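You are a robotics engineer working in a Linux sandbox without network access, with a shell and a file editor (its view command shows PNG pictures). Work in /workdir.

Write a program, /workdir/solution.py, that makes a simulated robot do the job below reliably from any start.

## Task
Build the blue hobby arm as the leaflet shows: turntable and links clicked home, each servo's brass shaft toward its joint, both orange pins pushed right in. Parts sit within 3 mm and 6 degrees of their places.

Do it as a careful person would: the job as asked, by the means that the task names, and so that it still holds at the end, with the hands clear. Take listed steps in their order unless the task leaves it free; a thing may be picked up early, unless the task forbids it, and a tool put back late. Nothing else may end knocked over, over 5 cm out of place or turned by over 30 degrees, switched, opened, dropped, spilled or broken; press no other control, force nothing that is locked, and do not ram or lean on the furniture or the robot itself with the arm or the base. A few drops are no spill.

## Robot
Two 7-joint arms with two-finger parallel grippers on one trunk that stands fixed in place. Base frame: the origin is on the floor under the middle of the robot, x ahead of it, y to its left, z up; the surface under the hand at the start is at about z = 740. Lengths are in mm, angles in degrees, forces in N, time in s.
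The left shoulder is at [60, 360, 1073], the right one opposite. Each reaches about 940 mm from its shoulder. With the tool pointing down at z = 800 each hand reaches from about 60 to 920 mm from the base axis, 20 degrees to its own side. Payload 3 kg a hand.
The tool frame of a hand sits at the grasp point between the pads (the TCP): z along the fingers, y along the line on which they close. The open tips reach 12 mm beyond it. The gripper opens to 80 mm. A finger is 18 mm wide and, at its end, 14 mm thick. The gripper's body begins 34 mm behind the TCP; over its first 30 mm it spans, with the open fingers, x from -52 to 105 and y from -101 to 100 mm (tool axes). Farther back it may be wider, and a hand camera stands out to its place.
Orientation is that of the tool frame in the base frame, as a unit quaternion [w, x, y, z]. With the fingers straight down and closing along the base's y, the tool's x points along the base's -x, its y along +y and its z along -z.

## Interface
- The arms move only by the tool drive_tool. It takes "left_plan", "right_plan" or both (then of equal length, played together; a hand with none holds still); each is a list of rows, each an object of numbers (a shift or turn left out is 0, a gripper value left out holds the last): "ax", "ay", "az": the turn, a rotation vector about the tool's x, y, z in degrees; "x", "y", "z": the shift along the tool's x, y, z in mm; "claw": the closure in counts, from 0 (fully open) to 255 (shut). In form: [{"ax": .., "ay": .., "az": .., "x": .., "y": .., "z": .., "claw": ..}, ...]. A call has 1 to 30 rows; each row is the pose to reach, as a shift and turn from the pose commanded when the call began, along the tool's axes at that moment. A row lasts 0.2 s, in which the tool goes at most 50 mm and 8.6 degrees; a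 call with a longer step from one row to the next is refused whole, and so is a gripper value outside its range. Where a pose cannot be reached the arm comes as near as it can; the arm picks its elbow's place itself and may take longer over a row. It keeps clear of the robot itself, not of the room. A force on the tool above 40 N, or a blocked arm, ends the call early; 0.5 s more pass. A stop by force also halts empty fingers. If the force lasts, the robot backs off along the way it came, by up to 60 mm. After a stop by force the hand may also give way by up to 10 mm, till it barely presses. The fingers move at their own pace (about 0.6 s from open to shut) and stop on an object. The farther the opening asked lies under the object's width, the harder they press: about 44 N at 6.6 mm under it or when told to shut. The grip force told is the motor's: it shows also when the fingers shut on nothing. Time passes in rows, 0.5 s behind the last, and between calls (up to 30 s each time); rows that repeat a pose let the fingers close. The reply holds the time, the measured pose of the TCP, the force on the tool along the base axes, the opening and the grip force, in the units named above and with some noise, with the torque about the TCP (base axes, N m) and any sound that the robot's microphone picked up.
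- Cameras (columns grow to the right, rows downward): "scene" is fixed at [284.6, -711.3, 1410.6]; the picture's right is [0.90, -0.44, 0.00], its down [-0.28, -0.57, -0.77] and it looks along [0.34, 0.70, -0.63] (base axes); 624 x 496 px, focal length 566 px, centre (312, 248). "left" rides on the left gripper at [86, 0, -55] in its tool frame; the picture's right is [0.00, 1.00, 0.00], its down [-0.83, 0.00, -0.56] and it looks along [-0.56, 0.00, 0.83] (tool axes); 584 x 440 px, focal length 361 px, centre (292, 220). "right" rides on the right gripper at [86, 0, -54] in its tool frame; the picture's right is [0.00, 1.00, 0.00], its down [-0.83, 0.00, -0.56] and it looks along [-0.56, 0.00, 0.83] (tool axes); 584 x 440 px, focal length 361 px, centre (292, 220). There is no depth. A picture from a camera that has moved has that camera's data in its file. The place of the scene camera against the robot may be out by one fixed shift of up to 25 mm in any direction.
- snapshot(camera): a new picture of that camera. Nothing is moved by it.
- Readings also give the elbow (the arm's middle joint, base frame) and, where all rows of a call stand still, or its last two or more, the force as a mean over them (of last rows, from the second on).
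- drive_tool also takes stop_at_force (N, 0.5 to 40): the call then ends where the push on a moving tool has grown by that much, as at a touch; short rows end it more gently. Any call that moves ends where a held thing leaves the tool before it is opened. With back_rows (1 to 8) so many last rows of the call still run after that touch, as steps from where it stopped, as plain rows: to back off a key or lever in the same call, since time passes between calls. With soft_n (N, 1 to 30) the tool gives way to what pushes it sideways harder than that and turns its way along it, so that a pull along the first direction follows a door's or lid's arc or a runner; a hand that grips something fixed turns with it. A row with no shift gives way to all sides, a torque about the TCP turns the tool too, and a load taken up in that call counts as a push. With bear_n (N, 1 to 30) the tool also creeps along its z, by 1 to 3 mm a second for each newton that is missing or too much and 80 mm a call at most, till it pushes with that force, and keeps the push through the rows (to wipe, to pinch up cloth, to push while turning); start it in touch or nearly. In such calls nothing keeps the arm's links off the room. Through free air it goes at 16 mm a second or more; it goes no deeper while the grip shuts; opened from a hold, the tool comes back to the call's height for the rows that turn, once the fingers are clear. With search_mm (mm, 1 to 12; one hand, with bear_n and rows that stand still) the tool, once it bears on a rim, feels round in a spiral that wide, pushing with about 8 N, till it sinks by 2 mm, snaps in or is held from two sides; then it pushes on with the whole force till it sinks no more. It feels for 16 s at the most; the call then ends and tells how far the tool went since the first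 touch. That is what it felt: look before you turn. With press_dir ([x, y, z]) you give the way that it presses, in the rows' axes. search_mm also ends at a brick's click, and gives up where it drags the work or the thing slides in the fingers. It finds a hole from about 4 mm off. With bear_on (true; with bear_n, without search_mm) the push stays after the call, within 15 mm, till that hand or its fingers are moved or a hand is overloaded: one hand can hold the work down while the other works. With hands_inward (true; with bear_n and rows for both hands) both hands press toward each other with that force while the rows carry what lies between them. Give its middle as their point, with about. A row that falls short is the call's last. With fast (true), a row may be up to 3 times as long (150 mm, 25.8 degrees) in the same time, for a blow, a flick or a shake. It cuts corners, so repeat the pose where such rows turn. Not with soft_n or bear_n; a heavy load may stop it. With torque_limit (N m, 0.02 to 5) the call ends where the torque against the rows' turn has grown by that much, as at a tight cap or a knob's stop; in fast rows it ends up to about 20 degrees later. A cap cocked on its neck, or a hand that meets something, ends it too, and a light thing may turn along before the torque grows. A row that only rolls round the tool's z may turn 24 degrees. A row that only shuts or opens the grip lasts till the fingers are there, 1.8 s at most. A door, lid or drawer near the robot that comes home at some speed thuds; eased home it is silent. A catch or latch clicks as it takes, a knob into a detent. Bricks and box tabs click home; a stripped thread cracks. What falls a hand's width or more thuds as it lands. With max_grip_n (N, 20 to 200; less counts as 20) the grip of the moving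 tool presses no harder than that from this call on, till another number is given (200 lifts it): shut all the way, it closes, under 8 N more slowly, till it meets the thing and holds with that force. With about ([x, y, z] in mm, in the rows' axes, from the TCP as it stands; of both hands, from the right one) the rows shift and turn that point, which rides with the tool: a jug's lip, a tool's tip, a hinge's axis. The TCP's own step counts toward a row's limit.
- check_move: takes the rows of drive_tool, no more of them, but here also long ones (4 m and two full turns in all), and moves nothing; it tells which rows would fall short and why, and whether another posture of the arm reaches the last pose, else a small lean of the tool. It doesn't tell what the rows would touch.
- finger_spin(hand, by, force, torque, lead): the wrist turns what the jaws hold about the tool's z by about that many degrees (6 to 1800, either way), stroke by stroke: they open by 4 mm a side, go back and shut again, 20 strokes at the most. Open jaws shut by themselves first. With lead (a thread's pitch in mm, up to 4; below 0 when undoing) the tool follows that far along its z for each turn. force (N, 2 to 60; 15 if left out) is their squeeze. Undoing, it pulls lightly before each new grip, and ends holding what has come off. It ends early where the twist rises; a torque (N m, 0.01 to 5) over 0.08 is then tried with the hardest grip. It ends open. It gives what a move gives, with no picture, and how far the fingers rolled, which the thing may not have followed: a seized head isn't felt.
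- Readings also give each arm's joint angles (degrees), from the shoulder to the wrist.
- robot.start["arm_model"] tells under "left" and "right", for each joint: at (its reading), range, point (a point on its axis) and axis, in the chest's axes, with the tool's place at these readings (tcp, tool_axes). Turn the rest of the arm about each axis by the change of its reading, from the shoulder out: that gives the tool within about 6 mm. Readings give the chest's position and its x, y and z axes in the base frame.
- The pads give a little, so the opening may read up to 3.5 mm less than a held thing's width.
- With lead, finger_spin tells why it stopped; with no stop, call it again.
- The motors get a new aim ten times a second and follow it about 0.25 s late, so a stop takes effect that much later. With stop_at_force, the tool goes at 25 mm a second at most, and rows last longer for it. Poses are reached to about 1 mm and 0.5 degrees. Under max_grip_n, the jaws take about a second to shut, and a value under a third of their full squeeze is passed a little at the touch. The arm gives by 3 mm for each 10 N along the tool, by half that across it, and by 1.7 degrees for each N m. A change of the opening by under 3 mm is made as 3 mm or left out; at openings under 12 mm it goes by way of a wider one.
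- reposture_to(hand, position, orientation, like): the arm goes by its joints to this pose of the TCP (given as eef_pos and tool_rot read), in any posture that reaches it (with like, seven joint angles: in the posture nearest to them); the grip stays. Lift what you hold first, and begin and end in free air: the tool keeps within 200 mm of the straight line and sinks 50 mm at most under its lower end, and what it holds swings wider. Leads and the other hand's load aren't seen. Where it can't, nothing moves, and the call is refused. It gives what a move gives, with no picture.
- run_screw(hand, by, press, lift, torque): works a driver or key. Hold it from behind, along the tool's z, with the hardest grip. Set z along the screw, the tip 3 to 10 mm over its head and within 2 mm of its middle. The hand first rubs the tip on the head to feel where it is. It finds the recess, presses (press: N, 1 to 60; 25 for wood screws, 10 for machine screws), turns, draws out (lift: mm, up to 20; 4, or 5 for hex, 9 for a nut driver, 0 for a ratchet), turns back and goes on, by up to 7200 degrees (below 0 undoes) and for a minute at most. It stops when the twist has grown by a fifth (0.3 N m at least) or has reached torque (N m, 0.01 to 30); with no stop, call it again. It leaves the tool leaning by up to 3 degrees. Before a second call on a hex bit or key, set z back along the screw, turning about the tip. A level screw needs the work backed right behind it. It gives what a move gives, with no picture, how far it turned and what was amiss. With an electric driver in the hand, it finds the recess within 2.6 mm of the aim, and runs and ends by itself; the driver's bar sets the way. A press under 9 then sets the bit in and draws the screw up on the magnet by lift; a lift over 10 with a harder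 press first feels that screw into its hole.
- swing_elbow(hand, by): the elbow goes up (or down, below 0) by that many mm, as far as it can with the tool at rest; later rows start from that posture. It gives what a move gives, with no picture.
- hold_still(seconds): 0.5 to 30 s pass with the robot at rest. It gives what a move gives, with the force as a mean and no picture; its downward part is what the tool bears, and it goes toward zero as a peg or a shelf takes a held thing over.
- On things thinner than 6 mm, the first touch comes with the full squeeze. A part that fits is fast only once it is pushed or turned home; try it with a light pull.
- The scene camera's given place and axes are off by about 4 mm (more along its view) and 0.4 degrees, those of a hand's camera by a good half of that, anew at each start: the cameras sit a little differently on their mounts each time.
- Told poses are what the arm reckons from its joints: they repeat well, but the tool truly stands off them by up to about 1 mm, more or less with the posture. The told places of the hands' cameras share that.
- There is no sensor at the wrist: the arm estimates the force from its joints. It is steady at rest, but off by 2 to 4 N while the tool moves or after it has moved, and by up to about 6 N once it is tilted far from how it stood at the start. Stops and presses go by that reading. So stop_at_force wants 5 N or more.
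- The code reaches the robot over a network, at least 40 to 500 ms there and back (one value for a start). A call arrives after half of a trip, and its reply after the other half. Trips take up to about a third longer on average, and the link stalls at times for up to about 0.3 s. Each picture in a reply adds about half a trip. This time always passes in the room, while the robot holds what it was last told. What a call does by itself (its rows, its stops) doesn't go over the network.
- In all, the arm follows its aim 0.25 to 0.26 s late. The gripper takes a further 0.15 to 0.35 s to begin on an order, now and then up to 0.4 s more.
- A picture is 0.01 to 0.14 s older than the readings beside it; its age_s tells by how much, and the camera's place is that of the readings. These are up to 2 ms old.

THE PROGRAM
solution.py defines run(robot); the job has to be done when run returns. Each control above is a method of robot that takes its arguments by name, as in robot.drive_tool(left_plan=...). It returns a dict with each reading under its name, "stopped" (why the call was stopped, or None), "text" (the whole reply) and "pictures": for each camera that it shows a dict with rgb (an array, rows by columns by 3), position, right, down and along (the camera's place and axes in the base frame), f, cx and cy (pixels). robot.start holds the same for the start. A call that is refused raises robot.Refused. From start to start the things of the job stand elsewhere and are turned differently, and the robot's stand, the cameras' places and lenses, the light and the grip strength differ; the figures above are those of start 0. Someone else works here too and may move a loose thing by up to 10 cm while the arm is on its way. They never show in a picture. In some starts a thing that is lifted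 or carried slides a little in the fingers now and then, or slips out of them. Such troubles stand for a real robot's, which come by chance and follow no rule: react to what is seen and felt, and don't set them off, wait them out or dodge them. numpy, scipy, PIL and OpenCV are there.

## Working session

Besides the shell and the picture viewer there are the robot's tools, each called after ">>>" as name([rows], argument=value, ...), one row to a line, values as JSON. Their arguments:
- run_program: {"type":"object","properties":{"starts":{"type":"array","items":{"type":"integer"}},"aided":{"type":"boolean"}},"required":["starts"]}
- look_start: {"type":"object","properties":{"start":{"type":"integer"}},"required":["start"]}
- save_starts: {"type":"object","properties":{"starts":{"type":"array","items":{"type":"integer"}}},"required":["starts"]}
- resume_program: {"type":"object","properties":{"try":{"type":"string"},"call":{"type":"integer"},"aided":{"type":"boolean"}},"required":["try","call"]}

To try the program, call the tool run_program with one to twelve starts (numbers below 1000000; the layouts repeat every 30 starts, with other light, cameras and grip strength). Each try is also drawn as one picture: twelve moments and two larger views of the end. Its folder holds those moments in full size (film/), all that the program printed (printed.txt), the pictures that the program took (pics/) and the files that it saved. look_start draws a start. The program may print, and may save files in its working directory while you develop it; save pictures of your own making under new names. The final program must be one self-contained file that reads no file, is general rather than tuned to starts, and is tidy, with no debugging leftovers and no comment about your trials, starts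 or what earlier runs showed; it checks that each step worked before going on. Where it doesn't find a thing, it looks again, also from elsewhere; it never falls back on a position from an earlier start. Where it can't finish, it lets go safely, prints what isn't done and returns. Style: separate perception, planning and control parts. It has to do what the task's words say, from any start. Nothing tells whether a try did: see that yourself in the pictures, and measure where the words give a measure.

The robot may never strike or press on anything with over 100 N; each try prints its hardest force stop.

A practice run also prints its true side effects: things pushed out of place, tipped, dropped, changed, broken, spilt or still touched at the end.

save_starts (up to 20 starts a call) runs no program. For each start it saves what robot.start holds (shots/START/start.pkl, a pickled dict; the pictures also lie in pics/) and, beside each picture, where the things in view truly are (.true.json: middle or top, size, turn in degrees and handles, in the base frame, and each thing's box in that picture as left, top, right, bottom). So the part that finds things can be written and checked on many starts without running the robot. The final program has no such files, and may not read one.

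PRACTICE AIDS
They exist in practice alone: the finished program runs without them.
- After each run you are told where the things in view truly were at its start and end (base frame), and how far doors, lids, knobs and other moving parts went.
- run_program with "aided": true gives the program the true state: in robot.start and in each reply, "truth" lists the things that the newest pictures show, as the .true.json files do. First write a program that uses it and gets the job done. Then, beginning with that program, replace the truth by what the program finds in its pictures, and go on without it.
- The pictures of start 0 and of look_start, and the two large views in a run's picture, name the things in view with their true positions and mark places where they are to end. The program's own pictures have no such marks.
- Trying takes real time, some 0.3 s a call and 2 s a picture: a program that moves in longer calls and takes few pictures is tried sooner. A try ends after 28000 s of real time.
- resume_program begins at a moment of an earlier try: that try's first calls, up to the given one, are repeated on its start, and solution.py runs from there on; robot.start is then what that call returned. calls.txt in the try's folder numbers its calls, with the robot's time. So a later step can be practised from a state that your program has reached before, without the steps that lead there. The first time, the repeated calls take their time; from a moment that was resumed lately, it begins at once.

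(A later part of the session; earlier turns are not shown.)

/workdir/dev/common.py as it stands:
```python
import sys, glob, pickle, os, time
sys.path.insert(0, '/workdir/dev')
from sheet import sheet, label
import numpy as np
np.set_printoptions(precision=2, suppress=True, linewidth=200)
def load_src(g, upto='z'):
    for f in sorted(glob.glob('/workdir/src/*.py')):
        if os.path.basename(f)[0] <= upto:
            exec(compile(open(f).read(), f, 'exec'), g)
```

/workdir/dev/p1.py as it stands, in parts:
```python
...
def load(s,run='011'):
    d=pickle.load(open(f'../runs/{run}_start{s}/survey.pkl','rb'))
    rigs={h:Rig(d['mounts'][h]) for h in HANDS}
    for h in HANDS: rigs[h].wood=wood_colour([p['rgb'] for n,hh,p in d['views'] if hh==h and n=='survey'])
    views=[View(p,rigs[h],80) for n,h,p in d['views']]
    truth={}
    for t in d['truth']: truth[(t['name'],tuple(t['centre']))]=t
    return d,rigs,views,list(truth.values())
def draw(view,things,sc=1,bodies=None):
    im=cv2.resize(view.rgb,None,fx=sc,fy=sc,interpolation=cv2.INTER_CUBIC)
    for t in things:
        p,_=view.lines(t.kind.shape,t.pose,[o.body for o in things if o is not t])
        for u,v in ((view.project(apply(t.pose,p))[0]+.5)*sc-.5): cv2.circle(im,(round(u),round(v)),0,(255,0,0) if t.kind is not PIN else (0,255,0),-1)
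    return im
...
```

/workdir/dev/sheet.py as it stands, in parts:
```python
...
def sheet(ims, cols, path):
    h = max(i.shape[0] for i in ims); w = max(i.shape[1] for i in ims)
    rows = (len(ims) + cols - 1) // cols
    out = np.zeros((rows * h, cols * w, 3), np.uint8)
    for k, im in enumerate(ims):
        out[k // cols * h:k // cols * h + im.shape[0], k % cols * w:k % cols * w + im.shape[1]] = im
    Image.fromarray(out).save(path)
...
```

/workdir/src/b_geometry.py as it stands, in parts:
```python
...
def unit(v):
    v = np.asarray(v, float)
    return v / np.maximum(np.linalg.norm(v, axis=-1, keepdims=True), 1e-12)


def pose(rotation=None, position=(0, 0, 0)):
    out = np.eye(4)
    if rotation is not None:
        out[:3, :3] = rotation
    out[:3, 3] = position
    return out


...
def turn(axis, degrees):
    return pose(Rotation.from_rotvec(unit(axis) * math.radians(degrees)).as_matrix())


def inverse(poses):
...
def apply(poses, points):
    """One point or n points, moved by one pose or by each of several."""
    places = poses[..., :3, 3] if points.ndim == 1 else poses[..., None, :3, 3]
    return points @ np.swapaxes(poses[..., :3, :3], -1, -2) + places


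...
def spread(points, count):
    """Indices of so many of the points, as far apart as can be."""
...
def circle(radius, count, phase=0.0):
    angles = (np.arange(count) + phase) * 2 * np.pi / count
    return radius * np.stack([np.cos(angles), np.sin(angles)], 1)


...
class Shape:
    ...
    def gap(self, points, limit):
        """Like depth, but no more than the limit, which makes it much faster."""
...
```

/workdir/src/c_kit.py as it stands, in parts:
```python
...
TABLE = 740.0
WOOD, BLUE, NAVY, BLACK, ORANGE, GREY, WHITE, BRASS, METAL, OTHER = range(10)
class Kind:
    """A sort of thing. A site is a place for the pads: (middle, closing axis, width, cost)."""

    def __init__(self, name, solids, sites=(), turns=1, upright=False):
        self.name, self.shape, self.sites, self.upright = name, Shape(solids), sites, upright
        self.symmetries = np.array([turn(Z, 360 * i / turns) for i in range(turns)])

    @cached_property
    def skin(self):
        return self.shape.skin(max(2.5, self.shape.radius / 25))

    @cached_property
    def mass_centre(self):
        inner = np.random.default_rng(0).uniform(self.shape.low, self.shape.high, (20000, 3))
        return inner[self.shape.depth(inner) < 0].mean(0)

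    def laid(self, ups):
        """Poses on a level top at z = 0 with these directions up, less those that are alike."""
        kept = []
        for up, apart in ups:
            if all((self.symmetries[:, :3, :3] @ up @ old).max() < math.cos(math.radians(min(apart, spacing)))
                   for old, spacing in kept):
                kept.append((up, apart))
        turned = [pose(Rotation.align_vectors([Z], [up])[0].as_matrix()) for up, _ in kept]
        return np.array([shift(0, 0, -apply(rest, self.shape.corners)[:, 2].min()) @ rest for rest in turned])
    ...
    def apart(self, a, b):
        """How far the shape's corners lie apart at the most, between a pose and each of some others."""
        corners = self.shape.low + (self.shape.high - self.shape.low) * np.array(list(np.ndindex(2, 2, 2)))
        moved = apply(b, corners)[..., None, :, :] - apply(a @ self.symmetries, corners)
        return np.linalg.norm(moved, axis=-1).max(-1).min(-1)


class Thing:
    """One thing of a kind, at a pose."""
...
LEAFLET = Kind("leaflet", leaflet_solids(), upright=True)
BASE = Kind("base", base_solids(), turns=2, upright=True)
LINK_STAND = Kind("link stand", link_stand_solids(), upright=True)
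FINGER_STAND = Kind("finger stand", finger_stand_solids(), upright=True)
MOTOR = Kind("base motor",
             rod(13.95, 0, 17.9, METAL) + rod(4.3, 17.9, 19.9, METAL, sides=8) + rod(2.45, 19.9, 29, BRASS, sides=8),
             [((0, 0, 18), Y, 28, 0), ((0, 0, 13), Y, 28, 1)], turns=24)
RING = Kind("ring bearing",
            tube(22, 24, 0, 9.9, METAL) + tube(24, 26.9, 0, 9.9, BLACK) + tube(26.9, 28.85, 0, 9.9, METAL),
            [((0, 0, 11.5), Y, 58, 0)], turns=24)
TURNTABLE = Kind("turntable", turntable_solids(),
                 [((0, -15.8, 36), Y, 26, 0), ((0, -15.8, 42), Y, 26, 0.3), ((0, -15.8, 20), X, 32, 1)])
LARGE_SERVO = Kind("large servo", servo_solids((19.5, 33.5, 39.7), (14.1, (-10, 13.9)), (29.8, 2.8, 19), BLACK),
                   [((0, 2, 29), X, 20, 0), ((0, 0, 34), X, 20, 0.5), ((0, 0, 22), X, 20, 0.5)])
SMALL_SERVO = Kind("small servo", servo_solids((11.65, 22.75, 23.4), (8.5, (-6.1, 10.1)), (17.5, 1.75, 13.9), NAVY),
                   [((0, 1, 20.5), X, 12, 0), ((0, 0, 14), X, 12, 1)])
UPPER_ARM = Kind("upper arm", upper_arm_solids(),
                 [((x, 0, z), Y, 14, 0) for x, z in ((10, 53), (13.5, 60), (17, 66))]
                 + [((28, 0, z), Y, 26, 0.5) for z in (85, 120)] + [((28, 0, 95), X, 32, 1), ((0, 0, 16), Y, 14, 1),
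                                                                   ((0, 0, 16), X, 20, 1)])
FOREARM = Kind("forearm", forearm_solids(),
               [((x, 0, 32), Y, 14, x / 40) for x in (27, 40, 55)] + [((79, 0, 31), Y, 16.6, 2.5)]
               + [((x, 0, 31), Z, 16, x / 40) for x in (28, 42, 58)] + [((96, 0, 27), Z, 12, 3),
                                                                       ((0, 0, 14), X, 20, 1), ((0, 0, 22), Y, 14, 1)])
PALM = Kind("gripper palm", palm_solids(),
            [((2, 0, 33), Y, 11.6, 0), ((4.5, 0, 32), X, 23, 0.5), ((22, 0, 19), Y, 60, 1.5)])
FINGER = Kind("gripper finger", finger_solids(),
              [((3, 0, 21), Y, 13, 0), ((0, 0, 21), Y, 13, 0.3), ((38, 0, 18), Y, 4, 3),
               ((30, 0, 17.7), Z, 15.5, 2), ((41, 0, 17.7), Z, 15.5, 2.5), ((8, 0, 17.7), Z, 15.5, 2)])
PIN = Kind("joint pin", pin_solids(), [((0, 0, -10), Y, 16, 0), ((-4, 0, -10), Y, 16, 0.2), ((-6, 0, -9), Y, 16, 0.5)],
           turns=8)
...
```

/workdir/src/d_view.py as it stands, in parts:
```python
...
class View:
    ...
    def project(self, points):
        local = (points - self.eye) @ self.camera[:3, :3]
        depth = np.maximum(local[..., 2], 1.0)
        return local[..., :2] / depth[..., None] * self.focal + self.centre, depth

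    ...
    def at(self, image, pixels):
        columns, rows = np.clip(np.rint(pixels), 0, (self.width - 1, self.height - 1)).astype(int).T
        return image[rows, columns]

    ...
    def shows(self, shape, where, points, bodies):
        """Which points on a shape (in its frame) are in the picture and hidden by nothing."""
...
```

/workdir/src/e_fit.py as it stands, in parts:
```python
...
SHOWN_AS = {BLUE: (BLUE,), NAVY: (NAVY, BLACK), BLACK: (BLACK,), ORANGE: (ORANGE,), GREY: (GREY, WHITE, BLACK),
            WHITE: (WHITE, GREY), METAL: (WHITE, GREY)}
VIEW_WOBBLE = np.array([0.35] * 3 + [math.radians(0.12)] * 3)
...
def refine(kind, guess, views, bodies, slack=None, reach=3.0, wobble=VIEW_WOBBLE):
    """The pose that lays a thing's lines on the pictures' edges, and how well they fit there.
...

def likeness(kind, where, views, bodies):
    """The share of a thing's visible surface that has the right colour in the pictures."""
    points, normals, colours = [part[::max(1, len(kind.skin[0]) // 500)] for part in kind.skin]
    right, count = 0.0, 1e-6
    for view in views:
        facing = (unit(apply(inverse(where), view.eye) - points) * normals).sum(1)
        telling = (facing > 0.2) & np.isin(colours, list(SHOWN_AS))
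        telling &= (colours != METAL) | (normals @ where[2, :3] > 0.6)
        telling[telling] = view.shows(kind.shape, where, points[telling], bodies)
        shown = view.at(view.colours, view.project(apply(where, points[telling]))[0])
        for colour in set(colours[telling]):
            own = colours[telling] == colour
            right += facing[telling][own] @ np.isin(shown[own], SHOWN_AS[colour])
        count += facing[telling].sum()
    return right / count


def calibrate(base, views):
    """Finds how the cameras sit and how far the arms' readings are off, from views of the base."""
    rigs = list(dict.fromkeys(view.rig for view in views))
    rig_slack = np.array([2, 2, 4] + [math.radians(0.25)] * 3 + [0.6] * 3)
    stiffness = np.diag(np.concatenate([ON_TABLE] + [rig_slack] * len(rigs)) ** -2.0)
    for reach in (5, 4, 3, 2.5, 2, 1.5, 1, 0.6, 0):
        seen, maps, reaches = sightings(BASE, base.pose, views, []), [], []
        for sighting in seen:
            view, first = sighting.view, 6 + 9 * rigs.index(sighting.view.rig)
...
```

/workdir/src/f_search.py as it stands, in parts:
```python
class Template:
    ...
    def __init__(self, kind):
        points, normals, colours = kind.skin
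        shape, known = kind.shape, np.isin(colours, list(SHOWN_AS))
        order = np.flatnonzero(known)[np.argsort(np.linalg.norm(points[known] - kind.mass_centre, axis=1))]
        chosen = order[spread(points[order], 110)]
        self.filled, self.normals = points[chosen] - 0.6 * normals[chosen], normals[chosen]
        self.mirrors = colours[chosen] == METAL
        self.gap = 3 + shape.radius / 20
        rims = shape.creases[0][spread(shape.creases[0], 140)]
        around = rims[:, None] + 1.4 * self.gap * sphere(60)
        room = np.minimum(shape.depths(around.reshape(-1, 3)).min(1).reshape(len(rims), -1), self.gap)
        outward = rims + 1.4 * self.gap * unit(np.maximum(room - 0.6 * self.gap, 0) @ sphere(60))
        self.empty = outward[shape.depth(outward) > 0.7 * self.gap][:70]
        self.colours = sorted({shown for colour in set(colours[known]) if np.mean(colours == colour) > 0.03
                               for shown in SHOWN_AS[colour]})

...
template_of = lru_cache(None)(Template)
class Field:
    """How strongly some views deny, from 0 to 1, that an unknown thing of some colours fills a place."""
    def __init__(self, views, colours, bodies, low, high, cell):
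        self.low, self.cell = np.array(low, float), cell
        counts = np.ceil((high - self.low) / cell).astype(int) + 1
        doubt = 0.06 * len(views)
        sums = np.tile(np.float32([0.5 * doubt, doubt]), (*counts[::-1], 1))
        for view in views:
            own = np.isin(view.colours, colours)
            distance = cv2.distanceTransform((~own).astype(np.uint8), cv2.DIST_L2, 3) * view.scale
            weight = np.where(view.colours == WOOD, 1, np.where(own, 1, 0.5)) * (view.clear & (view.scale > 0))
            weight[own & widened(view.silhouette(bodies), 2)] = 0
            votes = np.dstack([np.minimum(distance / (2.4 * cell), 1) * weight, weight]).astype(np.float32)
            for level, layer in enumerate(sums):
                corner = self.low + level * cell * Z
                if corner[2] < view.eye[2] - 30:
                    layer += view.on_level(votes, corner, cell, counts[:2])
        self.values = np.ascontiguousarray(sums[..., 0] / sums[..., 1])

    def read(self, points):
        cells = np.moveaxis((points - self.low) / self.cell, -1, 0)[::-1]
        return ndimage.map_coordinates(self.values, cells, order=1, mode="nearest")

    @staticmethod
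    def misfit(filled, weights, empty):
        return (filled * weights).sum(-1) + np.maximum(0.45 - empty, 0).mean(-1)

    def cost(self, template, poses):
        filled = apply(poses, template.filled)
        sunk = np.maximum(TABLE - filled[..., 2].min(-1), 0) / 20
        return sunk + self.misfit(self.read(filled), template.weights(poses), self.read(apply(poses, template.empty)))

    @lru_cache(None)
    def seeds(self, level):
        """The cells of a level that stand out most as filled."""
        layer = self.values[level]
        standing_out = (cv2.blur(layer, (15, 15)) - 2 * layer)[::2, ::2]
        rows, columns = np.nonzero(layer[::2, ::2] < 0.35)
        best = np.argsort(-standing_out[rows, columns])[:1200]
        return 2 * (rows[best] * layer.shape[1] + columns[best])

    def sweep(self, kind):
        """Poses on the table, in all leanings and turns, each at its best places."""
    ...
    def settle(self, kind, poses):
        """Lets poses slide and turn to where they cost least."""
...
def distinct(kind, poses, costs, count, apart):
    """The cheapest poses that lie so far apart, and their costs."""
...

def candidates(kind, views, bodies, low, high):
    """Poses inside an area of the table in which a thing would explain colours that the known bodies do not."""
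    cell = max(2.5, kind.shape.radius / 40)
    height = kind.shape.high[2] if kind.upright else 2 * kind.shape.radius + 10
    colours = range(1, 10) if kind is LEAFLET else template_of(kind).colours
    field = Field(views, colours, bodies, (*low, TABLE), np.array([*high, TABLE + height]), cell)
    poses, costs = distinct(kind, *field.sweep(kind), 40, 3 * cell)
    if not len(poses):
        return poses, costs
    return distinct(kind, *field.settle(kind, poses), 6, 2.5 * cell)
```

```bash
cd /workdir && python - <<'E'
s=open('src/f_search.py').read()
a=s.index('def candidates')
s=s[:a]+'''def candidates(kind, views, bodies, low, high):
    """Yields, place by place, poses in an area of the table that would explain colours which the bodies do not."""
    cell = max(2.5, kind.shape.radius / 40)
    height = kind.shape.high[2] if kind.upright else 2 * kind.shape.radius + 10
    colours = range(1, 10) if kind is LEAFLET else template_of(kind).colours
    field = Field(views, colours, bodies, (*low, TABLE), np.array([*high, TABLE + height]), cell)
    while True:
        poses, costs = distinct(kind, *field.sweep(kind), 40, 3 * cell)
        if not len(poses):
            return
        poses, costs = distinct(kind, *field.settle(kind, poses), 6, 2.5 * cell)
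        yield poses[costs < costs[0] + 0.15], costs
        field.rule_out(apply(poses[0], kind.mass_centre), 0.7 * kind.shape.radius)
'''
s=s.replace('''        self.values = np.ascontiguousarray(sums[..., 0] / sums[..., 1])
''','''        self.values = np.ascontiguousarray(sums[..., 0] / sums[..., 1])
        self.open = np.ones(self.values.shape[1:], np.uint8)

    def rule_out(self, centre, radius):
        cv2.circle(self.open, np.rint((centre - self.low)[:2] / self.cell).astype(int), round(radius / self.cell), 0, -1)
''')
s=s.replace('''    @lru_cache(None)
    def seeds''','''    def seeds''').replace("np.nonzero(layer[::2, ::2] < 0.35)","np.nonzero((layer < 0.35)[::2, ::2] * self.open[::2, ::2])")
open('src/f_search.py','w').write(s)
E
cat > dev/p2.py <<'E'
from p1 import *
from PIL import Image
import itertools
for s in map(int,sys.argv[1:]):
    d,rigs,views,truth=load(s)
    P,C=next(candidates(BASE,views,[],(300,-500),(950,400)))
    base=Thing(BASE,pose(turn(Z,-90)[:3,:3],P[0][:3,3])); calibrate(base,views)
    things=[base]
    for kind in (LEAFLET,LEAFLET,TURNTABLE,LINK_STAND,FINGER_STAND,UPPER_ARM,FOREARM,PALM,FINGER,FINGER,LARGE_SERVO,SMALL_SERVO,RING,MOTOR,PIN,PIN):
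        t0=time.time(); bodies=[t.body for t in things]; res=[]
        area=((650,-1100),(1250,600)) if kind is LEAFLET else ((260,-560),(1000,420))
        for P,C in itertools.islice(candidates(kind,views,bodies,*area),2):
            r=[]
            for p,c in zip(P,C):
                q,sup=refine(kind,p,views,bodies,reach=8 if kind.upright else 3); r.append((sup,likeness(kind,q,views,bodies),c,q,kind.apart(p,q)))
            res.append(r)
        best=max(sum(res,[]),key=lambda r:r[0]*r[1]); t=Thing(kind,best[3]); things.append(t)
        tr=[np.array(x['centre']) for x in truth if x['name'].startswith(kind.name)]
        err=min([t.centre-c for c in tr],key=np.linalg.norm) if tr else t.centre
        print(f'{kind.name[:9]:9} {time.time()-t0:4.1f}s',err.round(1),f'{math.degrees(math.acos(min(1,t.pose[2,2]))):.0f}',' | '.join(' '.join(f'{100*a:.0f}/{100*b:.0f}/{100*c:.0f}'+('*' if q is best[3] else '='if kind.apart(q,best[3])<2 else '') for a,b,c,q,m in r[:5]) for r in res))
    pickle.dump([(t.kind.name,t.pose) for t in things],open(f'things{s}.pkl','wb'))
    sheet([draw(views[k],things)[::-1,::-1] for k in (0,1,2,3,4,13)],3,'../m.png')
E
cd dev && python p2.py 19
```

```text
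leaflet    2.3s [916.9  62.9 872.5] 0 22/68/35 40/81/36 45/81/36 54/81/37* 17/51/37 | 16/55/39 17/59/39 15/49/41 17/54/41 15/45/42
leaflet    1.7s [1039.7 -116.4  872.5] 0 12/56/45 13/37/46 13/52/47 15/61/47 14/53/47 | 16/65/45 26/72/47= 17/62/47 20/51/47 18/49/48
turntable  5.2s [-0.  -0.7 -0.1] 0 78/94/27* 50/95/27 30/96/28 78/94/28= 28/94/28 | 20/65/40 21/63/40 19/66/40 21/63/41 21/61/41
link stan  2.6s [ 0.8 -0.1  0. ] 0 46/89/18 61/89/19* 37/74/26 | 34/66/32 29/91/35 22/77/38 22/84/39 24/86/39
finger st  1.7s [ 0.7 -0.1  0.5] 0 43/95/20 68/96/23* 45/93/28 22/82/32 | 13/88/33 20/84/36 12/86/36 13/87/36 10/89/37
upper arm  8.0s [ 0.7  0.1 -0.4] 104 70/96/17* 70/96/17= 70/96/17= 69/96/19= 26/86/23 | 23/74/29 24/73/29 19/74/30 22/73/30 24/74/30
forearm    5.5s [ 0.5  0.9 -0.3] 90 70/93/27* 29/90/27 70/93/28= 26/87/30 23/79/31 | 22/84/32 22/65/33 30/78/33 26/83/33 29/82/33
gripper p  4.9s [ 0.3 -0.2  0.8] 14 58/77/27* 22/71/30 37/65/30 39/68/31 35/62/32 | 22/71/30 19/48/32 17/17/32 16/19/32 15/19/32
gripper f  4.5s [ 0.9 -0.3 -0.1] 107 54/79/12 66/81/12 47/96/17 31/93/17 63/96/18= | 47/96/17 31/93/17 63/96/17* 35/95/18 63/96/18=
gripper f  3.1s [ 1.4 -0.5  1.6] 12 55/79/12 66/81/12* 26/73/18 35/72/18 26/69/22 | 32/82/27 28/80/28 32/87/28 28/78/28 27/76/28
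large ser  4.1s [-1.1 -0.4  0.1] 1 64/67/15 63/69/16* 42/61/16 41/55/18 67/62/18 | 22/76/19 24/76/20 28/76/20 21/82/20 23/76/20
small ser  3.5s [-0.  -0.9  0.3] 0 66/57/8* 58/54/8 55/49/8 52/46/9 60/49/10 | 24/2/14 25/6/14 24/3/14 24/1/14 25/7/14
ring bear  4.5s [ 1.1 -0.9 -0.5] 0 72/55/16* 56/48/18 72/54/18= 28/59/27 27/61/28 | 72/55/16= 56/48/18 72/54/18= 28/59/27 27/61/28
base moto  3.5s [ 1.   0.  -0.1] 1 25/80/13 24/80/14 24/76/14 26/79/15 23/75/16 | 56/93/17= 57/93/17* 19/90/20 27/85/20 17/88/20
joint pin  3.2s [ 0.9 -0.5 -0.1] 90 62/92/11= 46/88/12 63/93/19* 27/68/23 45/86/23 | 62/89/12 25/65/25 26/66/25 25/65/26
joint pin  2.1s [ 1.1 -0.6  0.1] 90 62/89/12= 25/65/25 26/66/25 25/65/26 | 62/89/12*
```

View /workdir/m.png

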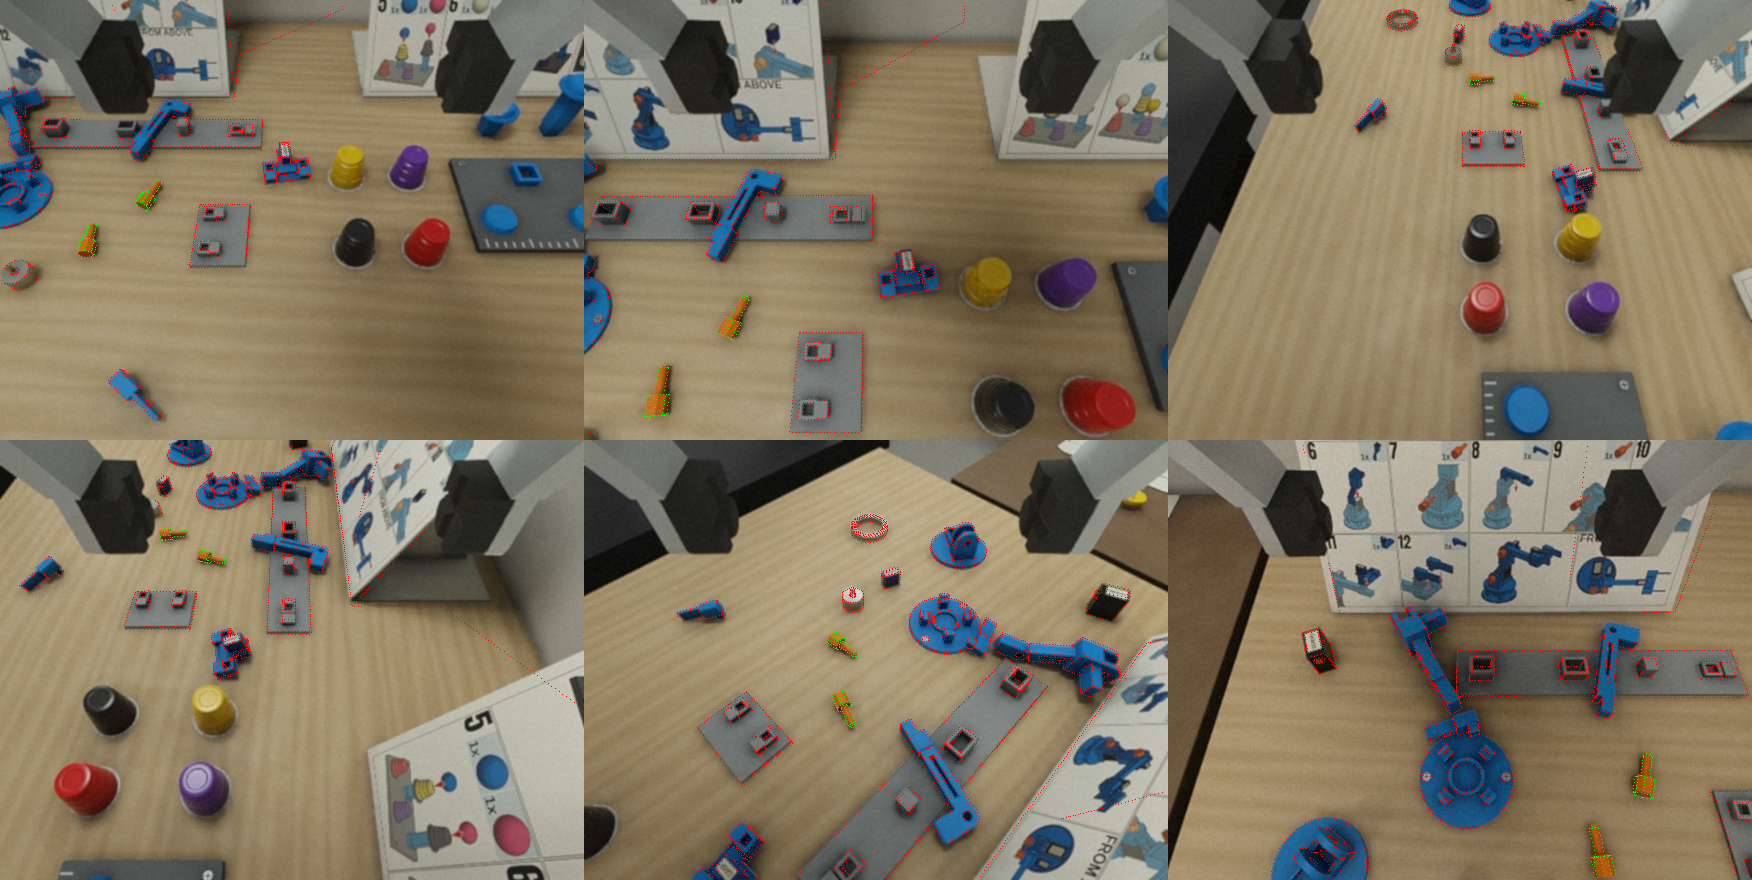

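```bash
cd /workdir && python - <<'E'
s=open('src/f_search.py').read()
s=s.replace('''        self.open = np.ones(self.values.shape[1:], np.uint8)
''','''        self.open = np.ones(self.values.shape[1:], np.uint8)
        for shape, where in bodies:
            self.fill(shape, where)

    def fill(self, shape, where):
        """No other thing can be where a known one is."""
        cells = (apply(where, shape.corners) - self.low)[:, ::-1] / self.cell
        window = tuple(slice(*np.clip([math.ceil(low), math.ceil(high)], 0, count))
                       for low, high, count in zip(cells.min(0), cells.max(0), self.values.shape))
        points = self.low + self.cell * np.moveaxis(np.mgrid[window][::-1], 0, -1)
        self.values[window][shape.gap(apply(inverse(where), points), 0) < -1] = 1
''')
s=s.replace("0.7 * kind.shape.radius)\n","0.7 * kind.shape.radius + 10)\n")
s=s.replace("known = kind.shape, np.isin(colours, list(SHOWN_AS))","known = kind.shape, ~np.isin(colours, (BRASS, OTHER))")
open('src/f_search.py','w').write(s)
s=open('src/e_fit.py').read()
s=s.replace("METAL: (WHITE, GREY)}","METAL: (WHITE, GREY), BRASS: (BRASS, ORANGE, WOOD)}")
a=s.index('def likeness'); b=s.index('def calibrate')
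s=s[:a]+'''def likeness(kind, where, views, bodies):
    """How much of a thing's visible surface has the right colour in the pictures; small patches count for more."""
    points, normals, colours = kind.patches
    right, seen = np.zeros(len(points)), np.zeros(len(points))
    for view in views:
        facing = (unit(apply(inverse(where), view.eye) - points) * normals).sum(1)
        telling = (facing > 0.2) & ((colours != METAL) | (normals @ where[2, :3] > 0.6))
        telling[telling] = view.shows(kind.shape, where, points[telling], bodies)
        shown = view.at(view.colours, view.project(apply(where, points))[0])
        fits = sum((colours == colour) & np.isin(shown, SHOWN_AS[colour]) for colour in set(colours))
        right, seen = right + telling * facing * fits, seen + telling * facing
    right, seen = np.bincount(colours, right), np.bincount(colours, seen) + 1e-9
    return float(np.average(right / seen, weights=np.sqrt(seen)))


'''+s[b:]
open('src/e_fit.py','w').write(s)
s=open('src/c_kit.py').read()
s=s.replace('''    @cached_property
    def mass_centre''','''    @cached_property
    def patches(self):
        """Some points of the skin for each of its colours."""
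        colours = self.skin[2]
        groups = [np.flatnonzero(colours == colour) for colour in set(colours) - {OTHER}]
        chosen = np.concatenate([group[spread(self.skin[0][group], 250)] for group in groups])
        return [part[chosen] for part in self.skin]

    @cached_property
    def mass_centre''')
open('src/c_kit.py','w').write(s)
E
cd dev && sed -i 's/area=((650,-1100),(1250,600)) if kind is LEAFLET else ((260,-560),(1000,420))/c=base.centre[:2]; area=(c+(100,-950),c+(480,350)) if kind is LEAFLET else (c-(400,480),c+(300,290))/; s/            res.append(r)/            res.append(r)\n            if max(x[0] for x in r if x[1]>0.5 or x is r[0])>0.52: break/; s/bodies,\*area),2)/bodies,*area),3)/' p2.py && (python p2.py 0 3 6 9 12 > o1.txt & python p2.py 15 20 25 29 19 > o2.txt; wait; cat o1.txt o2.txt | cut -c1-170)
```

```text
leaflet    1.2s [976.1 -26.9 872.5] 0 63/81/36 68/86/38* 19/64/39 14/62/41 54/81/42
leaflet    2.7s [ 800.3 -628.   872.5] 0 15/39/48 10/34/49 34/22/50 13/28/50 10/40/50 | 13/28/50 18/23/50 15/24/50 14/36/54 17/26/54 | 18/27/51 8/9/54 17/18/56 15/36/56 8
turntable  4.6s [-0.7  1.1  0.3] 0 80/96/26* 80/96/26= 80/96/26= 32/95/26 79/96/26=
link stan  1.9s [ 0.1  0.8 -0. ] 0 44/81/20 60/82/22* 39/78/24 60/82/24=
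finger st  1.4s [0.1 1.  0.5] 0 49/96/19 76/96/23= 44/96/26 76/96/26* 76/96/27=
upper arm  8.1s [ 0.3  1.5 -0.2] 104 78/95/15= 78/95/15= 78/95/16* 78/95/17= 24/89/19
forearm    5.6s [ 0.2  1.7 -0.7] 90 31/89/30 74/93/31* 44/92/32 33/90/32 26/84/33
gripper p  4.1s [-0.   1.1 -0.3] 15 63/71/27* 63/71/28= 22/44/32 20/42/32 21/43/32
gripper f  3.2s [0.6 0.8 0.1] 12 60/87/12 78/87/12 64/89/13 80/87/13* 35/80/15
gripper f  2.6s [0.4 1.3 0.1] 12 60/87/12 78/87/12= 35/80/15 78/87/15* 31/75/17
large ser  3.5s [1.2 1.8 0.1] 0 75/81/12* 57/67/12 37/47/13 56/51/14 33/34/14
small ser  3.1s [ 0.6 -0.9  0.3] 0 70/68/7* 58/40/7 61/61/7 53/35/8 64/51/9
ring bear  3.8s [-0.4  0.9 -0.1] 180 78/54/9 78/56/12*
base moto  2.8s [-0.3  1.   0.4] 1 27/91/14 33/90/17 35/82/18 64/86/18* 29/79/19
joint pin  2.7s [-0.2  0.6 -0.3] 90 72/94/11* 69/93/13 68/93/18 29/69/22
joint pin  3.1s [ 0.   0.5 -0.4] 90 69/93/13* 68/93/18= 27/71/24 22/65/25 30/70/25
leaflet    1.4s [950.   44.2 872.5] 0 61/79/35 72/82/35* 19/64/40 17/61/42 16/57/42
leaflet    2.6s [1180.7 -120.5  872.5] 0 17/42/47 16/46/47 16/58/48 13/37/48 15/46/48 | 10/19/49 29/40/50 12/26/50 18/22/51 14/35/54 | 43/93/50* 29/40/50 7/3/54 11/15/55 
turntable  3.8s [-0.7 -1.   0.1] 0 82/96/26* 82/96/26= 82/96/27= 35/94/27 44/93/28
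link stan  1.7s [-0.6 -0.4 -0. ] 0 62/89/18* 46/89/19 42/85/28
finger st  2.0s [-0.7 -0.2  0.5] 0 49/96/19 78/97/23* 50/97/23 78/97/28= 24/87/30
upper arm  6.7s [-0.9 -0.5 -0.4] 104 78/97/17* 78/97/18= 27/84/25 22/83/27 24/82/27
forearm    6.1s [-0.6 -0.3 -0.1] 90 83/91/16* 27/74/17 83/91/18= 28/81/18 29/80/18
gripper p  3.6s [-0.4 -0.7  0.4] 15 64/68/23* 38/48/25 22/46/32 33/38/32 21/32/32
gripper f  3.8s [-1.1 -0.9  0.6] 12 81/88/11* 64/88/11 43/90/12 79/90/12 30/81/15
gripper f  4.1s [-0.3 -0.3  0.5] 12 43/90/12 79/90/12* 43/88/14 79/90/15= 43/82/17
large ser  3.6s [ 0.1 -1.9  0.1] 0 75/87/14* 70/77/14 27/60/16 73/69/16 66/62/16
small ser  2.7s [-1.4 -0.8  0.3] 0 63/67/7 75/74/7* 58/47/7 61/46/8 68/63/9
ring bear  4.6s [-0.1 -0.2  0.1] 180 83/50/16 83/49/17 83/53/19* 21/24/28 38/56/29
base moto  7.2s [-295.8  135.7    3.2] 53 32/83/12 28/84/14 31/84/14 24/75/14 28/84/14 | 21/100/21 31/83/21 40/72/23* 22/99/23 20/88/23 | 31/83/21 15/91/23 22/99/23 18/85
joint pin  3.6s [-0.6 -0.7 -0.2] 90 70/96/11* 67/96/11 67/96/14 29/70/23 29/69/23
joint pin  4.0s [-0.4 -0.6 -0.2] 90 67/96/11= 67/96/14* 34/77/22 25/68/24 24/68/24
leaflet    3.9s [980.1 239.9 872.5] 0 19/50/38 27/60/38 29/59/39 19/47/39 23/64/39 | 18/49/45 14/48/46 14/25/46 14/49/46 20/53/46 | 14/25/46 20/53/46 23/63/47 24/65/47 21
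leaflet    5.4s [967.2 -64.  872.5] 0 14/39/45 20/59/46 15/34/46 36/50/46* 20/46/46 | 15/44/47 15/52/48 14/39/48 16/50/49 15/45/49 | 15/30/53 25/46/53 17/32/54 12/23/54 2
turntable  4.4s [-1.  -0.7  0.2] 0 84/97/27* 58/96/27 39/96/29 38/96/29 40/96/29
link stan  2.5s [-527.8  325.6    0. ] 0 24/98/36 12/100/40 12/99/40 14/99/40 20/91/40 | 25/98/38* 12/100/40 12/99/40 14/99/40 20/91/40 | 12/100/40 12/99/40 14/99/40 20/9
finger st  2.3s [-0.1  0.3  0.5] 0 49/93/20 73/92/25* 38/85/27 36/84/29 24/82/30
upper arm 10.6s [-0.5 -0.4 -0.2] 104 22/41/52 22/35/52 20/36/52 23/47/52 21/37/52 | 79/98/53= 79/98/53= 32/89/54 79/98/54* 28/75/54
forearm    9.3s [-92.7 214.6  -3.6] 86 24/41/46 25/42/47 22/45/47 23/43/47 23/39/47 | 26/49/49 24/52/54 26/41/54 25/45/54 24/43/54 | 21/69/54* 20/64/54 22/68/54 21/61/55 
gripper p  3.6s [-0.6  0.2  0.3] 15 72/72/25* 21/45/32 21/44/32 20/43/32 21/34/33
gripper f  2.7s [ 0.2 -0.5  0.4] 12 83/94/8* 66/93/8 51/89/15 46/88/16 32/75/16
gripper f  3.0s [0.1 0.1 0.5] 19 51/89/15 46/88/16 45/87/17 37/87/17 62/90/18
large ser  3.2s [-1.6  0.2  0.2] 0 63/74/14 73/85/14* 33/45/16 67/70/16 63/62/17
small ser  2.5s [-1.4  0.6  0.5] 0 62/62/7 73/73/7* 61/47/7 61/44/8 63/54/9
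ring bear  2.8s [-0.2 -0.9  0.2] 180 82/55/11 81/56/13 82/56/15*
base moto  3.9s [0.5 0.2 0.3] 0 49/80/18 33/80/18 34/79/19 66/87/19* 20/61/19
joint pin  4.3s [-0.5 -0.4 -0. ] 90 72/95/12* 71/93/13 70/92/16 27/71/23 28/69/24
joint pin  3.7s [-0.4 -0.7 -0. ] 91 70/92/13* 70/92/16= 38/72/26 33/69/26 31/70/26
leaflet    1.5s [ 923.3 -141.   872.5] 0 46/80/35 57/78/37 61/86/37* 57/86/37 25/76/38
leaflet    3.6s [1032.1  263.3  872.5] 0 12/23/47 12/18/48 10/23/49 13/27/49 18/35/50 | 18/35/50 13/13/51 13/13/51 11/19/51 10/12/51 | 13/13/51 13/13/51 11/19/51 10/12/51
turntable  6.4s [-0.4  0.1  0.2] 0 80/97/25= 80/97/26= 80/97/26* 45/96/26 80/97/26=
link stan  3.7s [-0.1  0.2 -0. ] 0 67/89/19* 50/85/19 48/83/22 44/82/23 44/80/23
finger st  1.8s [0.1 0.4 0.5] 0 50/97/19 78/97/23* 50/97/25 20/86/31 19/77/34
upper arm 11.2s [-0.5  0.   0. ] 104 80/97/14= 80/97/15= 80/97/16* 79/97/18= 80/97/18=
forearm   15.7s [ 0.3 -0.2  3. ] 92 38/89/25 24/78/26 45/94/27* 32/68/29 23/75/29 | 26/59/40 24/59/40 26/54/40 27/52/40 24/60/40 | 28/63/34 29/66/35 23/62/37 28/67/37 26/
gripper p  5.5s [-0.5  0.7  0.4] 15 38/60/28 69/70/29= 27/38/30 69/70/30* 34/53/30
gripper f  3.5s [0.  0.1 0.5] 12 81/92/10* 66/90/10 37/88/13 51/88/13 81/89/14
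gripper f  2.8s [0.3 0.6 0.5] 12 37/88/13 51/88/13 81/89/14* 66/89/15 46/82/16
large ser  4.4s [ 0.9 -0.   0.5] 1 77/81/11* 63/74/12 62/61/14 74/71/14 48/59/16
small ser  2.9s [-0.3  1.6  0.4] 0 60/61/8 57/43/8 72/72/8* 56/40/9 60/52/9
ring bear  4.7s [-0.5 -0.2 -0.2] 180 79/49/12 79/48/13 80/52/14*
base moto  8.5s [ 232.2 -336.9    5. ] 141 27/80/13 27/89/13 29/81/13 30/87/13 29/82/15 | 0/72/27 16/100/27 21/100/27 15/96/27 48/100/28 | 23/100/27 15/96/27 48/100/28* 3
joint pin  4.0s [ 0.4 -0.3 -0.3] 90 73/93/13* 66/92/13 49/84/19 38/74/24 38/74/25
joint pin  4.0s [ 0.3 -0.4 -0.3] 90 67/92/13= 67/92/16* 38/74/25 33/69/26 32/67/27
leaflet    5.0s [970.7 -79.2 872.5] 0 43/77/37* 25/63/38 26/68/38 22/55/41 21/76/42 | 14/39/45 11/29/45 11/28/45 10/37/45 11/34/45 | 14/39/46 13/35/46 27/67/47 15/69/48 1
leaflet    4.6s [ 875.4 -600.5  872.5] 0 15/24/50 19/33/51* 12/23/52 14/24/53 12/17/53 | 19/33/51= 13/14/52 12/17/53 18/7/53 16/20/54 | 14/32/54 9/12/54 10/25/54 8/19/55 
turntable  7.8s [-0.1 -0.7  0. ] 0 79/95/26= 79/95/26* 65/95/27= 79/95/27= 42/92/28
link stan  3.4s [ 0.8 -0.4 -0. ] 0 67/87/19* 51/83/20 43/82/23 26/77/28 40/72/32
finger st  2.3s [ 0.9 -0.3  0.5] 0 52/96/20 78/97/23= 52/96/26 78/97/27* 78/97/28=
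upper arm  9.6s [ 0.3 -0.6  0. ] 86 32/90/25 75/96/26= 32/90/26 31/89/26 28/85/26
forearm   12.1s [-2.   2.5  0.2] 64 44/93/32= 48/93/32* 45/89/33 33/81/36 31/75/36 | 22/78/40 23/76/40 23/82/40 23/83/40 22/81/40 | 27/60/49 26/58/49 25/62/49 27/57/50 25
gripper p  4.8s [ 0.4 -0.6  0.2] 15 70/69/23= 70/69/24* 30/40/27 36/55/28 39/52/29
gripper f  3.3s [ 0.6 -0.4  0.5] 12 64/89/11 78/88/11* 37/82/16 76/88/16 59/87/17
gripper f  2.5s [ 0.3 -0.4  1.2] 12 76/88/16= 59/87/17 76/88/18* 76/88/19= 58/86/20
large ser  3.1s [ 1.3 -0.8  0.2] 0 77/80/10* 60/69/10 61/52/12 71/63/12 41/47/13
small ser  2.2s [-1.  -0.1  0.4] 1 62/63/9 63/44/9 73/73/9* 59/36/10 63/53/11
ring bear  3.2s [ 0.1 -0.7 -0.3] 180 78/49/12 78/52/14 78/53/16*
base moto  2.4s [ 0.6 -0.7 -0.3] 1 32/81/18 64/89/19* 31/79/20 31/82/22 36/85/22
joint pin  2.7s [ 1.1 -0.2 -0.2] 90 70/93/11 73/94/13* 70/93/19 66/92/21= 26/68/23
joint pin  2.4s [ 0.9 -0.7 -0.2] 90 70/93/11* 70/93/15= 54/89/21 26/68/23 25/68/23
leaflet    1.4s [ 916.1 -101.8  872.5] 0 45/79/36 57/82/37* 22/79/38 27/78/40 16/65/41
leaflet    2.7s [1057.   243.1  872.5] 0 9/18/48 14/27/49 13/27/50 13/48/50 11/24/51 | 13/48/50 39/40/52= 7/15/52 20/38/52 8/34/53 | 11/11/53 18/7/53 9/38/53 20/20/53 12/
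turntable  4.7s [-0.8  0.1  0.5] 0 80/94/26= 80/94/26= 80/94/26* 34/93/27 43/94/27
link stan  3.5s [-0.8  0.4 -0. ] 0 68/96/17* 50/94/18 50/95/20 51/98/25= 38/81/25
finger st  1.7s [-0.2  0.8  0.5] 0 46/97/19 46/97/22 73/97/23* 28/94/27 73/97/29=
upper arm  8.8s [-0.7  0.7 -0.2] 86 78/95/15* 78/95/15= 78/95/15= 78/95/19= 29/91/22
forearm    9.0s [1.9 0.7 4.5] 134 25/84/16 25/83/16 27/88/17 24/81/17 24/80/17 | 23/58/31 23/57/32 23/53/33 25/55/33 20/51/34 | 27/70/37 21/83/40 18/81/41 18/78/41 19/82/
gripper p  3.7s [-0.1  0.7  0.3] 15 67/70/24* 67/70/24= 34/51/27 38/51/28 33/46/29
gripper f  3.5s [-1.3  0.9  0.6] 91 74/92/12 58/89/12 71/97/13* 74/92/13 62/90/17
gripper f  3.5s [0.  0.8 0.2] 12 74/92/12= 58/89/12 74/92/13* 28/82/16 35/76/17
large ser  4.5s [-1.6 -0.1  0.4] 0 67/76/12 68/83/13* 67/83/13= 48/49/13 35/37/14
small ser  2.9s [-0.9 -0.6  0.4] 0 54/43/8 69/72/8* 58/62/8 55/40/9 58/53/9
ring bear  3.3s [-1.   0.1  0.4] 180 80/49/12 80/49/13 80/52/15*
base moto  6.4s [ 191.2 -567.1   -7.5] 130 26/82/12 31/90/13 26/80/13 24/80/14 23/80/15 | 16/98/27 12/100/27 23/100/27 36/100/27 37/100/27 | 32/95/28 22/93/28 18/96/28 18
joint pin  2.8s [-0.7  0.1 -0.2] 90 67/92/13 71/91/13* 67/92/18 42/81/23 28/73/24
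joint pin  3.0s [-0.5  0.3 -0.3] 90 67/93/12* 67/92/18= 28/73/24 26/73/25 28/71/25
leaflet    1.2s [1034.6  -55.4  872.5] 0 65/80/39 66/84/40* 43/79/40 21/78/43 17/44/44
leaflet    2.5s [ 950.4 -344.7  872.5] 0 11/24/49 16/25/49 18/27/50 17/19/50 16/28/50 | 17/19/50 15/23/51 14/20/51 11/27/52 12/42/52 | 8/8/53 5/5/54 15/32/54* 6/3/55 14/3
turntable  4.3s [0.1 0.1 0.2] 0 78/96/29* 50/95/29 75/95/29= 41/96/29 34/94/30
link stan  3.1s [-0.2  0.6 -0. ] 0 21/98/35 17/99/39 18/95/39 15/95/41 9/96/42 | 16/99/39 15/95/41 9/96/42 18/80/42 9/94/42 | 9/60/44 9/55/45 9/49/46 8/49/46 9/50/47
finger st  2.5s [0.1 0.5 0.5] 0 51/96/19 76/96/23= 76/96/26* 76/96/27= 35/94/27
upper arm  8.0s [-0.4  0.3 -0. ] 94 75/98/23= 75/98/23= 75/98/23= 75/98/24= 75/98/24*
forearm    9.7s [  4.  144.9  13.1] 132 25/70/50 22/73/52 27/73/52* 24/73/53 14/82/53 | 14/57/56 14/61/56 18/29/56 16/55/56 19/29/57 | 27/69/56 18/29/56 19/29/57 16/29/57
gripper p  8.9s [-222.1  -99.5    2.8] 107 20/44/32 19/45/32 19/42/32 20/42/32 20/43/32 | 19/36/38 19/39/38 19/39/38 16/22/39 16/22/39 | 19/19/43 18/19/44 19/18/44 17/18/
gripper f  3.1s [-0.4  0.3  0.4] 12 80/90/8 63/89/8 64/89/9 81/89/9* 29/60/21
gripper f  4.2s [-0.   0.2  0.4] 12 80/90/8* 63/89/8 63/89/10 29/79/15 29/60/21
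large ser  3.7s [ 1.4 -0.6  0.2] 0 72/83/11* 60/73/11 62/59/13 65/64/13 40/45/15
small ser  3.3s [-1.1  0.2  0.3] 0 68/74/8* 58/67/8 53/44/8 55/48/9 60/61/9
ring bear  4.2s [-0.3  0.6 -0.1] 180 78/53/8 78/53/9 78/55/11*
base moto  6.0s [-2.1  5.9 -8.4] 157 30/88/14 30/88/14* 30/81/14 29/74/17 31/80/17 | 12/95/27 15/93/27 10/69/27 13/75/27 14/68/28 | 15/93/27 10/69/27 14/68/28 14/70/28 8/
joint pin  4.1s [-0.3  0.  -0.2] 90 71/92/11* 67/91/12 66/91/15 71/92/17= 28/66/25
joint pin  4.3s [ 0.   0.3 -0.2] 90 67/91/12* 66/91/15= 30/67/24 31/65/25 30/67/26
leaflet    1.5s [923.2 -61.2 872.5] 0 51/74/34 66/78/34* 20/68/38 24/73/39 20/68/41
leaflet    3.8s [ 741.9 -622.1  872.5] 0 19/35/47 13/57/48 9/17/49 14/57/49* 12/50/49 | 13/53/48 13/57/48 12/49/49 9/18/49 14/57/49= | 13/55/48 12/49/49 9/18/49 11/44/50 
turntable  4.8s [-0.9 -0.3  0.1] 0 81/96/27= 81/96/28* 80/96/28= 81/96/28= 35/95/29
link stan  2.7s [-0.3  0.5 -0. ] 0 60/77/23* 50/77/23 43/76/26 39/72/30 34/66/31
finger st  1.4s [-0.6  0.7  0.5] 0 50/97/20 50/97/22 78/97/22* 78/97/25= 20/87/30
upper arm  6.1s [-1.   0.4 -0.1] 1 77/97/26= 77/97/27= 77/97/27= 77/97/28= 77/97/28*
forearm    9.4s [7.7 1.3 3. ] 30 36/85/27 33/84/28 32/85/29 30/84/29 36/86/29* | 27/83/34 30/80/34 29/74/35 29/74/35 27/72/36 | 17/52/47 19/53/47 17/50/47 17/48/48 17/52/
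gripper p  4.7s [-0.9  0.2  0.2] 15 72/70/23* 35/53/26 30/35/27 35/54/31 24/27/32
gripper f  2.5s [-0.   0.5  0.5] 12 83/91/9* 67/90/9 78/88/14 63/89/14
gripper f  2.7s [-0.3  0.3  0.5] 12 78/88/14* 63/89/14 62/89/17 35/75/21 24/76/23
large ser  4.9s [-1.6 -0.5  0.2] 0 70/75/10 72/81/10* 64/52/12 40/46/13 74/62/13
small ser  3.9s [-1.4 -0.7  0.5] 0 62/64/8 73/75/8* 57/45/9 57/43/9 63/58/9
ring bear  4.5s [-0.1 -0.1 -0. ] 180 82/55/11 82/57/13*
base moto  6.7s [-1.2 -0.3  0.4] 6 31/89/14 32/89/14 29/80/15 29/82/15 52/79/17* | 31/95/21 16/90/22 17/86/22 26/93/22 16/55/23 | 37/64/30 20/67/30 18/34/30 17/32/30 20/7
joint pin  3.4s [-0.6  0.1 -0. ] 90 72/94/11* 66/93/13 31/69/24 33/70/24 28/70/24
joint pin  4.3s [-0.5  0.7  0. ] 90 66/93/13* 65/93/16= 31/70/23 29/69/24 33/70/24
leaflet    2.3s [ 924.9 -110.6  872.5] 0 53/80/34 49/80/35 58/84/36* 24/82/37 29/81/37
leaflet    4.5s [1050.6  277.1  872.5] 0 15/22/51 17/53/51* 15/13/53 17/43/53 20/35/54 | 17/53/51= 15/13/53 20/35/54 11/44/55 7/42/55 | 15/17/52 15/13/53 16/19/53 16/14/5
turntable  6.4s [0.3 0.4 0.1] 0 76/97/26= 76/97/26* 43/96/27 29/93/29 37/93/29
link stan  1.7s [ 0.5  0.3 -0. ] 0 48/84/18 63/86/19* 38/79/25
finger st  1.3s [0.8 0.3 0.5] 0 47/97/20 74/97/24* 47/97/25 18/78/35
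upper arm 10.5s [ 0.4  0.1 -0.1] 104 76/97/18* 75/97/19= 76/97/19= 62/97/21= 72/97/21=
forearm    5.4s [0.2 0.4 0.2] 91 78/95/28= 78/95/28* 25/78/30 28/91/30 22/77/30
gripper p  3.6s [0.8 0.3 0.4] 15 67/67/28= 68/67/28* 68/67/29= 35/57/29 41/49/29
gripper f  3.5s [ 0.3 -0.1  0.5] 12 58/87/10 76/89/10* 73/84/15 56/84/15 38/82/18
gripper f  4.1s [ 0.5 -0.6 -0.1] 12 73/84/15* 48/83/15 73/85/18= 38/82/18 29/77/20
large ser  5.3s [ 1.2 -0.8  0.3] 0 73/83/11* 59/72/11 60/60/13 66/65/14 44/49/15
small ser  4.2s [-1.  -0.2  0.3] 0 58/65/8 71/73/8* 51/45/8 54/42/9 62/61/9
ring bear  4.2s [ 0.3 -0.4 -0.3] 180 77/49/12 77/52/14*
base moto  4.4s [  0.1  -0.6 -11.3] 178 75/92/14* 28/92/14 32/83/16 30/64/17 42/75/18
joint pin  4.3s [ 0.2 -0.1 -0.4] 90 72/93/12* 70/93/12 70/93/16 24/71/23 30/69/23
joint pin  4.9s [-0.1  0.1 -0.2] 90 70/93/12* 70/93/16= 59/93/19= 30/69/23 24/71/23
leaflet    1.4s [916.6  70.6 872.5] 0 21/64/35 33/79/36 49/78/36 64/83/37* 18/64/38
leaflet    2.6s [1130.4  -73.7  872.5] 0 12/47/44 11/44/44 13/49/46 15/55/46 15/60/46 | 12/23/48 10/58/48 13/25/48 37/90/49* 11/52/49 | 10/58/48 35/90/49= 11/52/49 10/59/
turntable  6.1s [-0.  -0.7 -0.1] 0 78/95/27= 78/95/27* 42/95/28 31/95/28 78/95/28=
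link stan  3.6s [ 0.8 -0.1  0. ] 0 46/85/18 61/87/19* 41/80/24 39/79/25 37/74/26
finger st  1.7s [ 0.7 -0.1  0.5] 0 43/96/20 68/96/23= 68/96/25= 68/96/27* 22/92/28
upper arm  8.0s [ 0.7  0.1 -0.4] 104 70/95/17* 70/95/17= 70/95/18= 70/95/19= 29/87/22
forearm    6.5s [ 0.5  0.9 -0.3] 90 70/93/27= 68/93/27= 70/93/28* 29/90/29 29/88/29
gripper p  4.5s [ 0.3 -0.2  0.8] 14 58/67/27* 23/46/29 36/53/30 38/50/31 33/53/31
gripper f  4.1s [ 0.9 -0.3 -0. ] 107 66/82/12 40/82/12 46/96/17 63/97/17* 32/94/17
gripper f  2.9s [ 1.5 -0.5  1.6] 12 41/81/12 66/82/12* 29/76/16 35/72/18 30/74/21
large ser  3.1s [-1.1 -0.4  0.1] 1 63/73/15 63/81/16* 42/53/16 32/33/18 45/66/18
small ser  2.5s [-0.  -0.9  0.3] 0 67/73/8* 58/62/8 56/39/9 52/37/9 60/52/10
ring bear  3.0s [ 1.1 -0.9 -0.5] 0 71/47/16= 71/47/16* 58/46/18 27/19/30 26/50/30
base moto  5.3s [ 400.5 -408.5   -6.6] 112 25/84/13 24/82/13 27/81/14 25/86/14 24/79/14 | 26/78/20 20/83/21 19/55/21 27/80/21 21/90/21 | 17/73/22 18/68/23 19/80/23 17/96/
joint pin  2.5s [ 0.9 -0.5 -0.1] 90 64/93/11* 62/89/12 53/90/21 25/68/23 26/66/25
joint pin  2.4s [ 1.1 -0.6  0.1] 90 62/89/12* 59/89/16= 26/66/25 25/65/25 24/68/26
```

```bash
cd /workdir/dev && cat > p3.py <<'E'
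from p1 import *
KINDS={k.name:k for k in globals().values() if isinstance(k,Kind)}
def ready(s):
    d,rigs,views,truth=load(s)
    things=[Thing(KINDS[n],p) for n,p in pickle.load(open(f'things{s}.pkl','rb'))]
    calibrate(things[0],views); return d,views,things,truth
if __name__=='__main__':
    ims=[]
    for s,ks in ((3,(1,3,13)),(6,(1,3,4)),(20,(1,3,4))):
        d,views,things,truth=ready(s)
        ims+=[draw(views[k],things[1:2])[::-1,::-1] for k in ks]
    sheet(ims,3,'../m.png')
E
python p3.py
```

```text
(no output)
```

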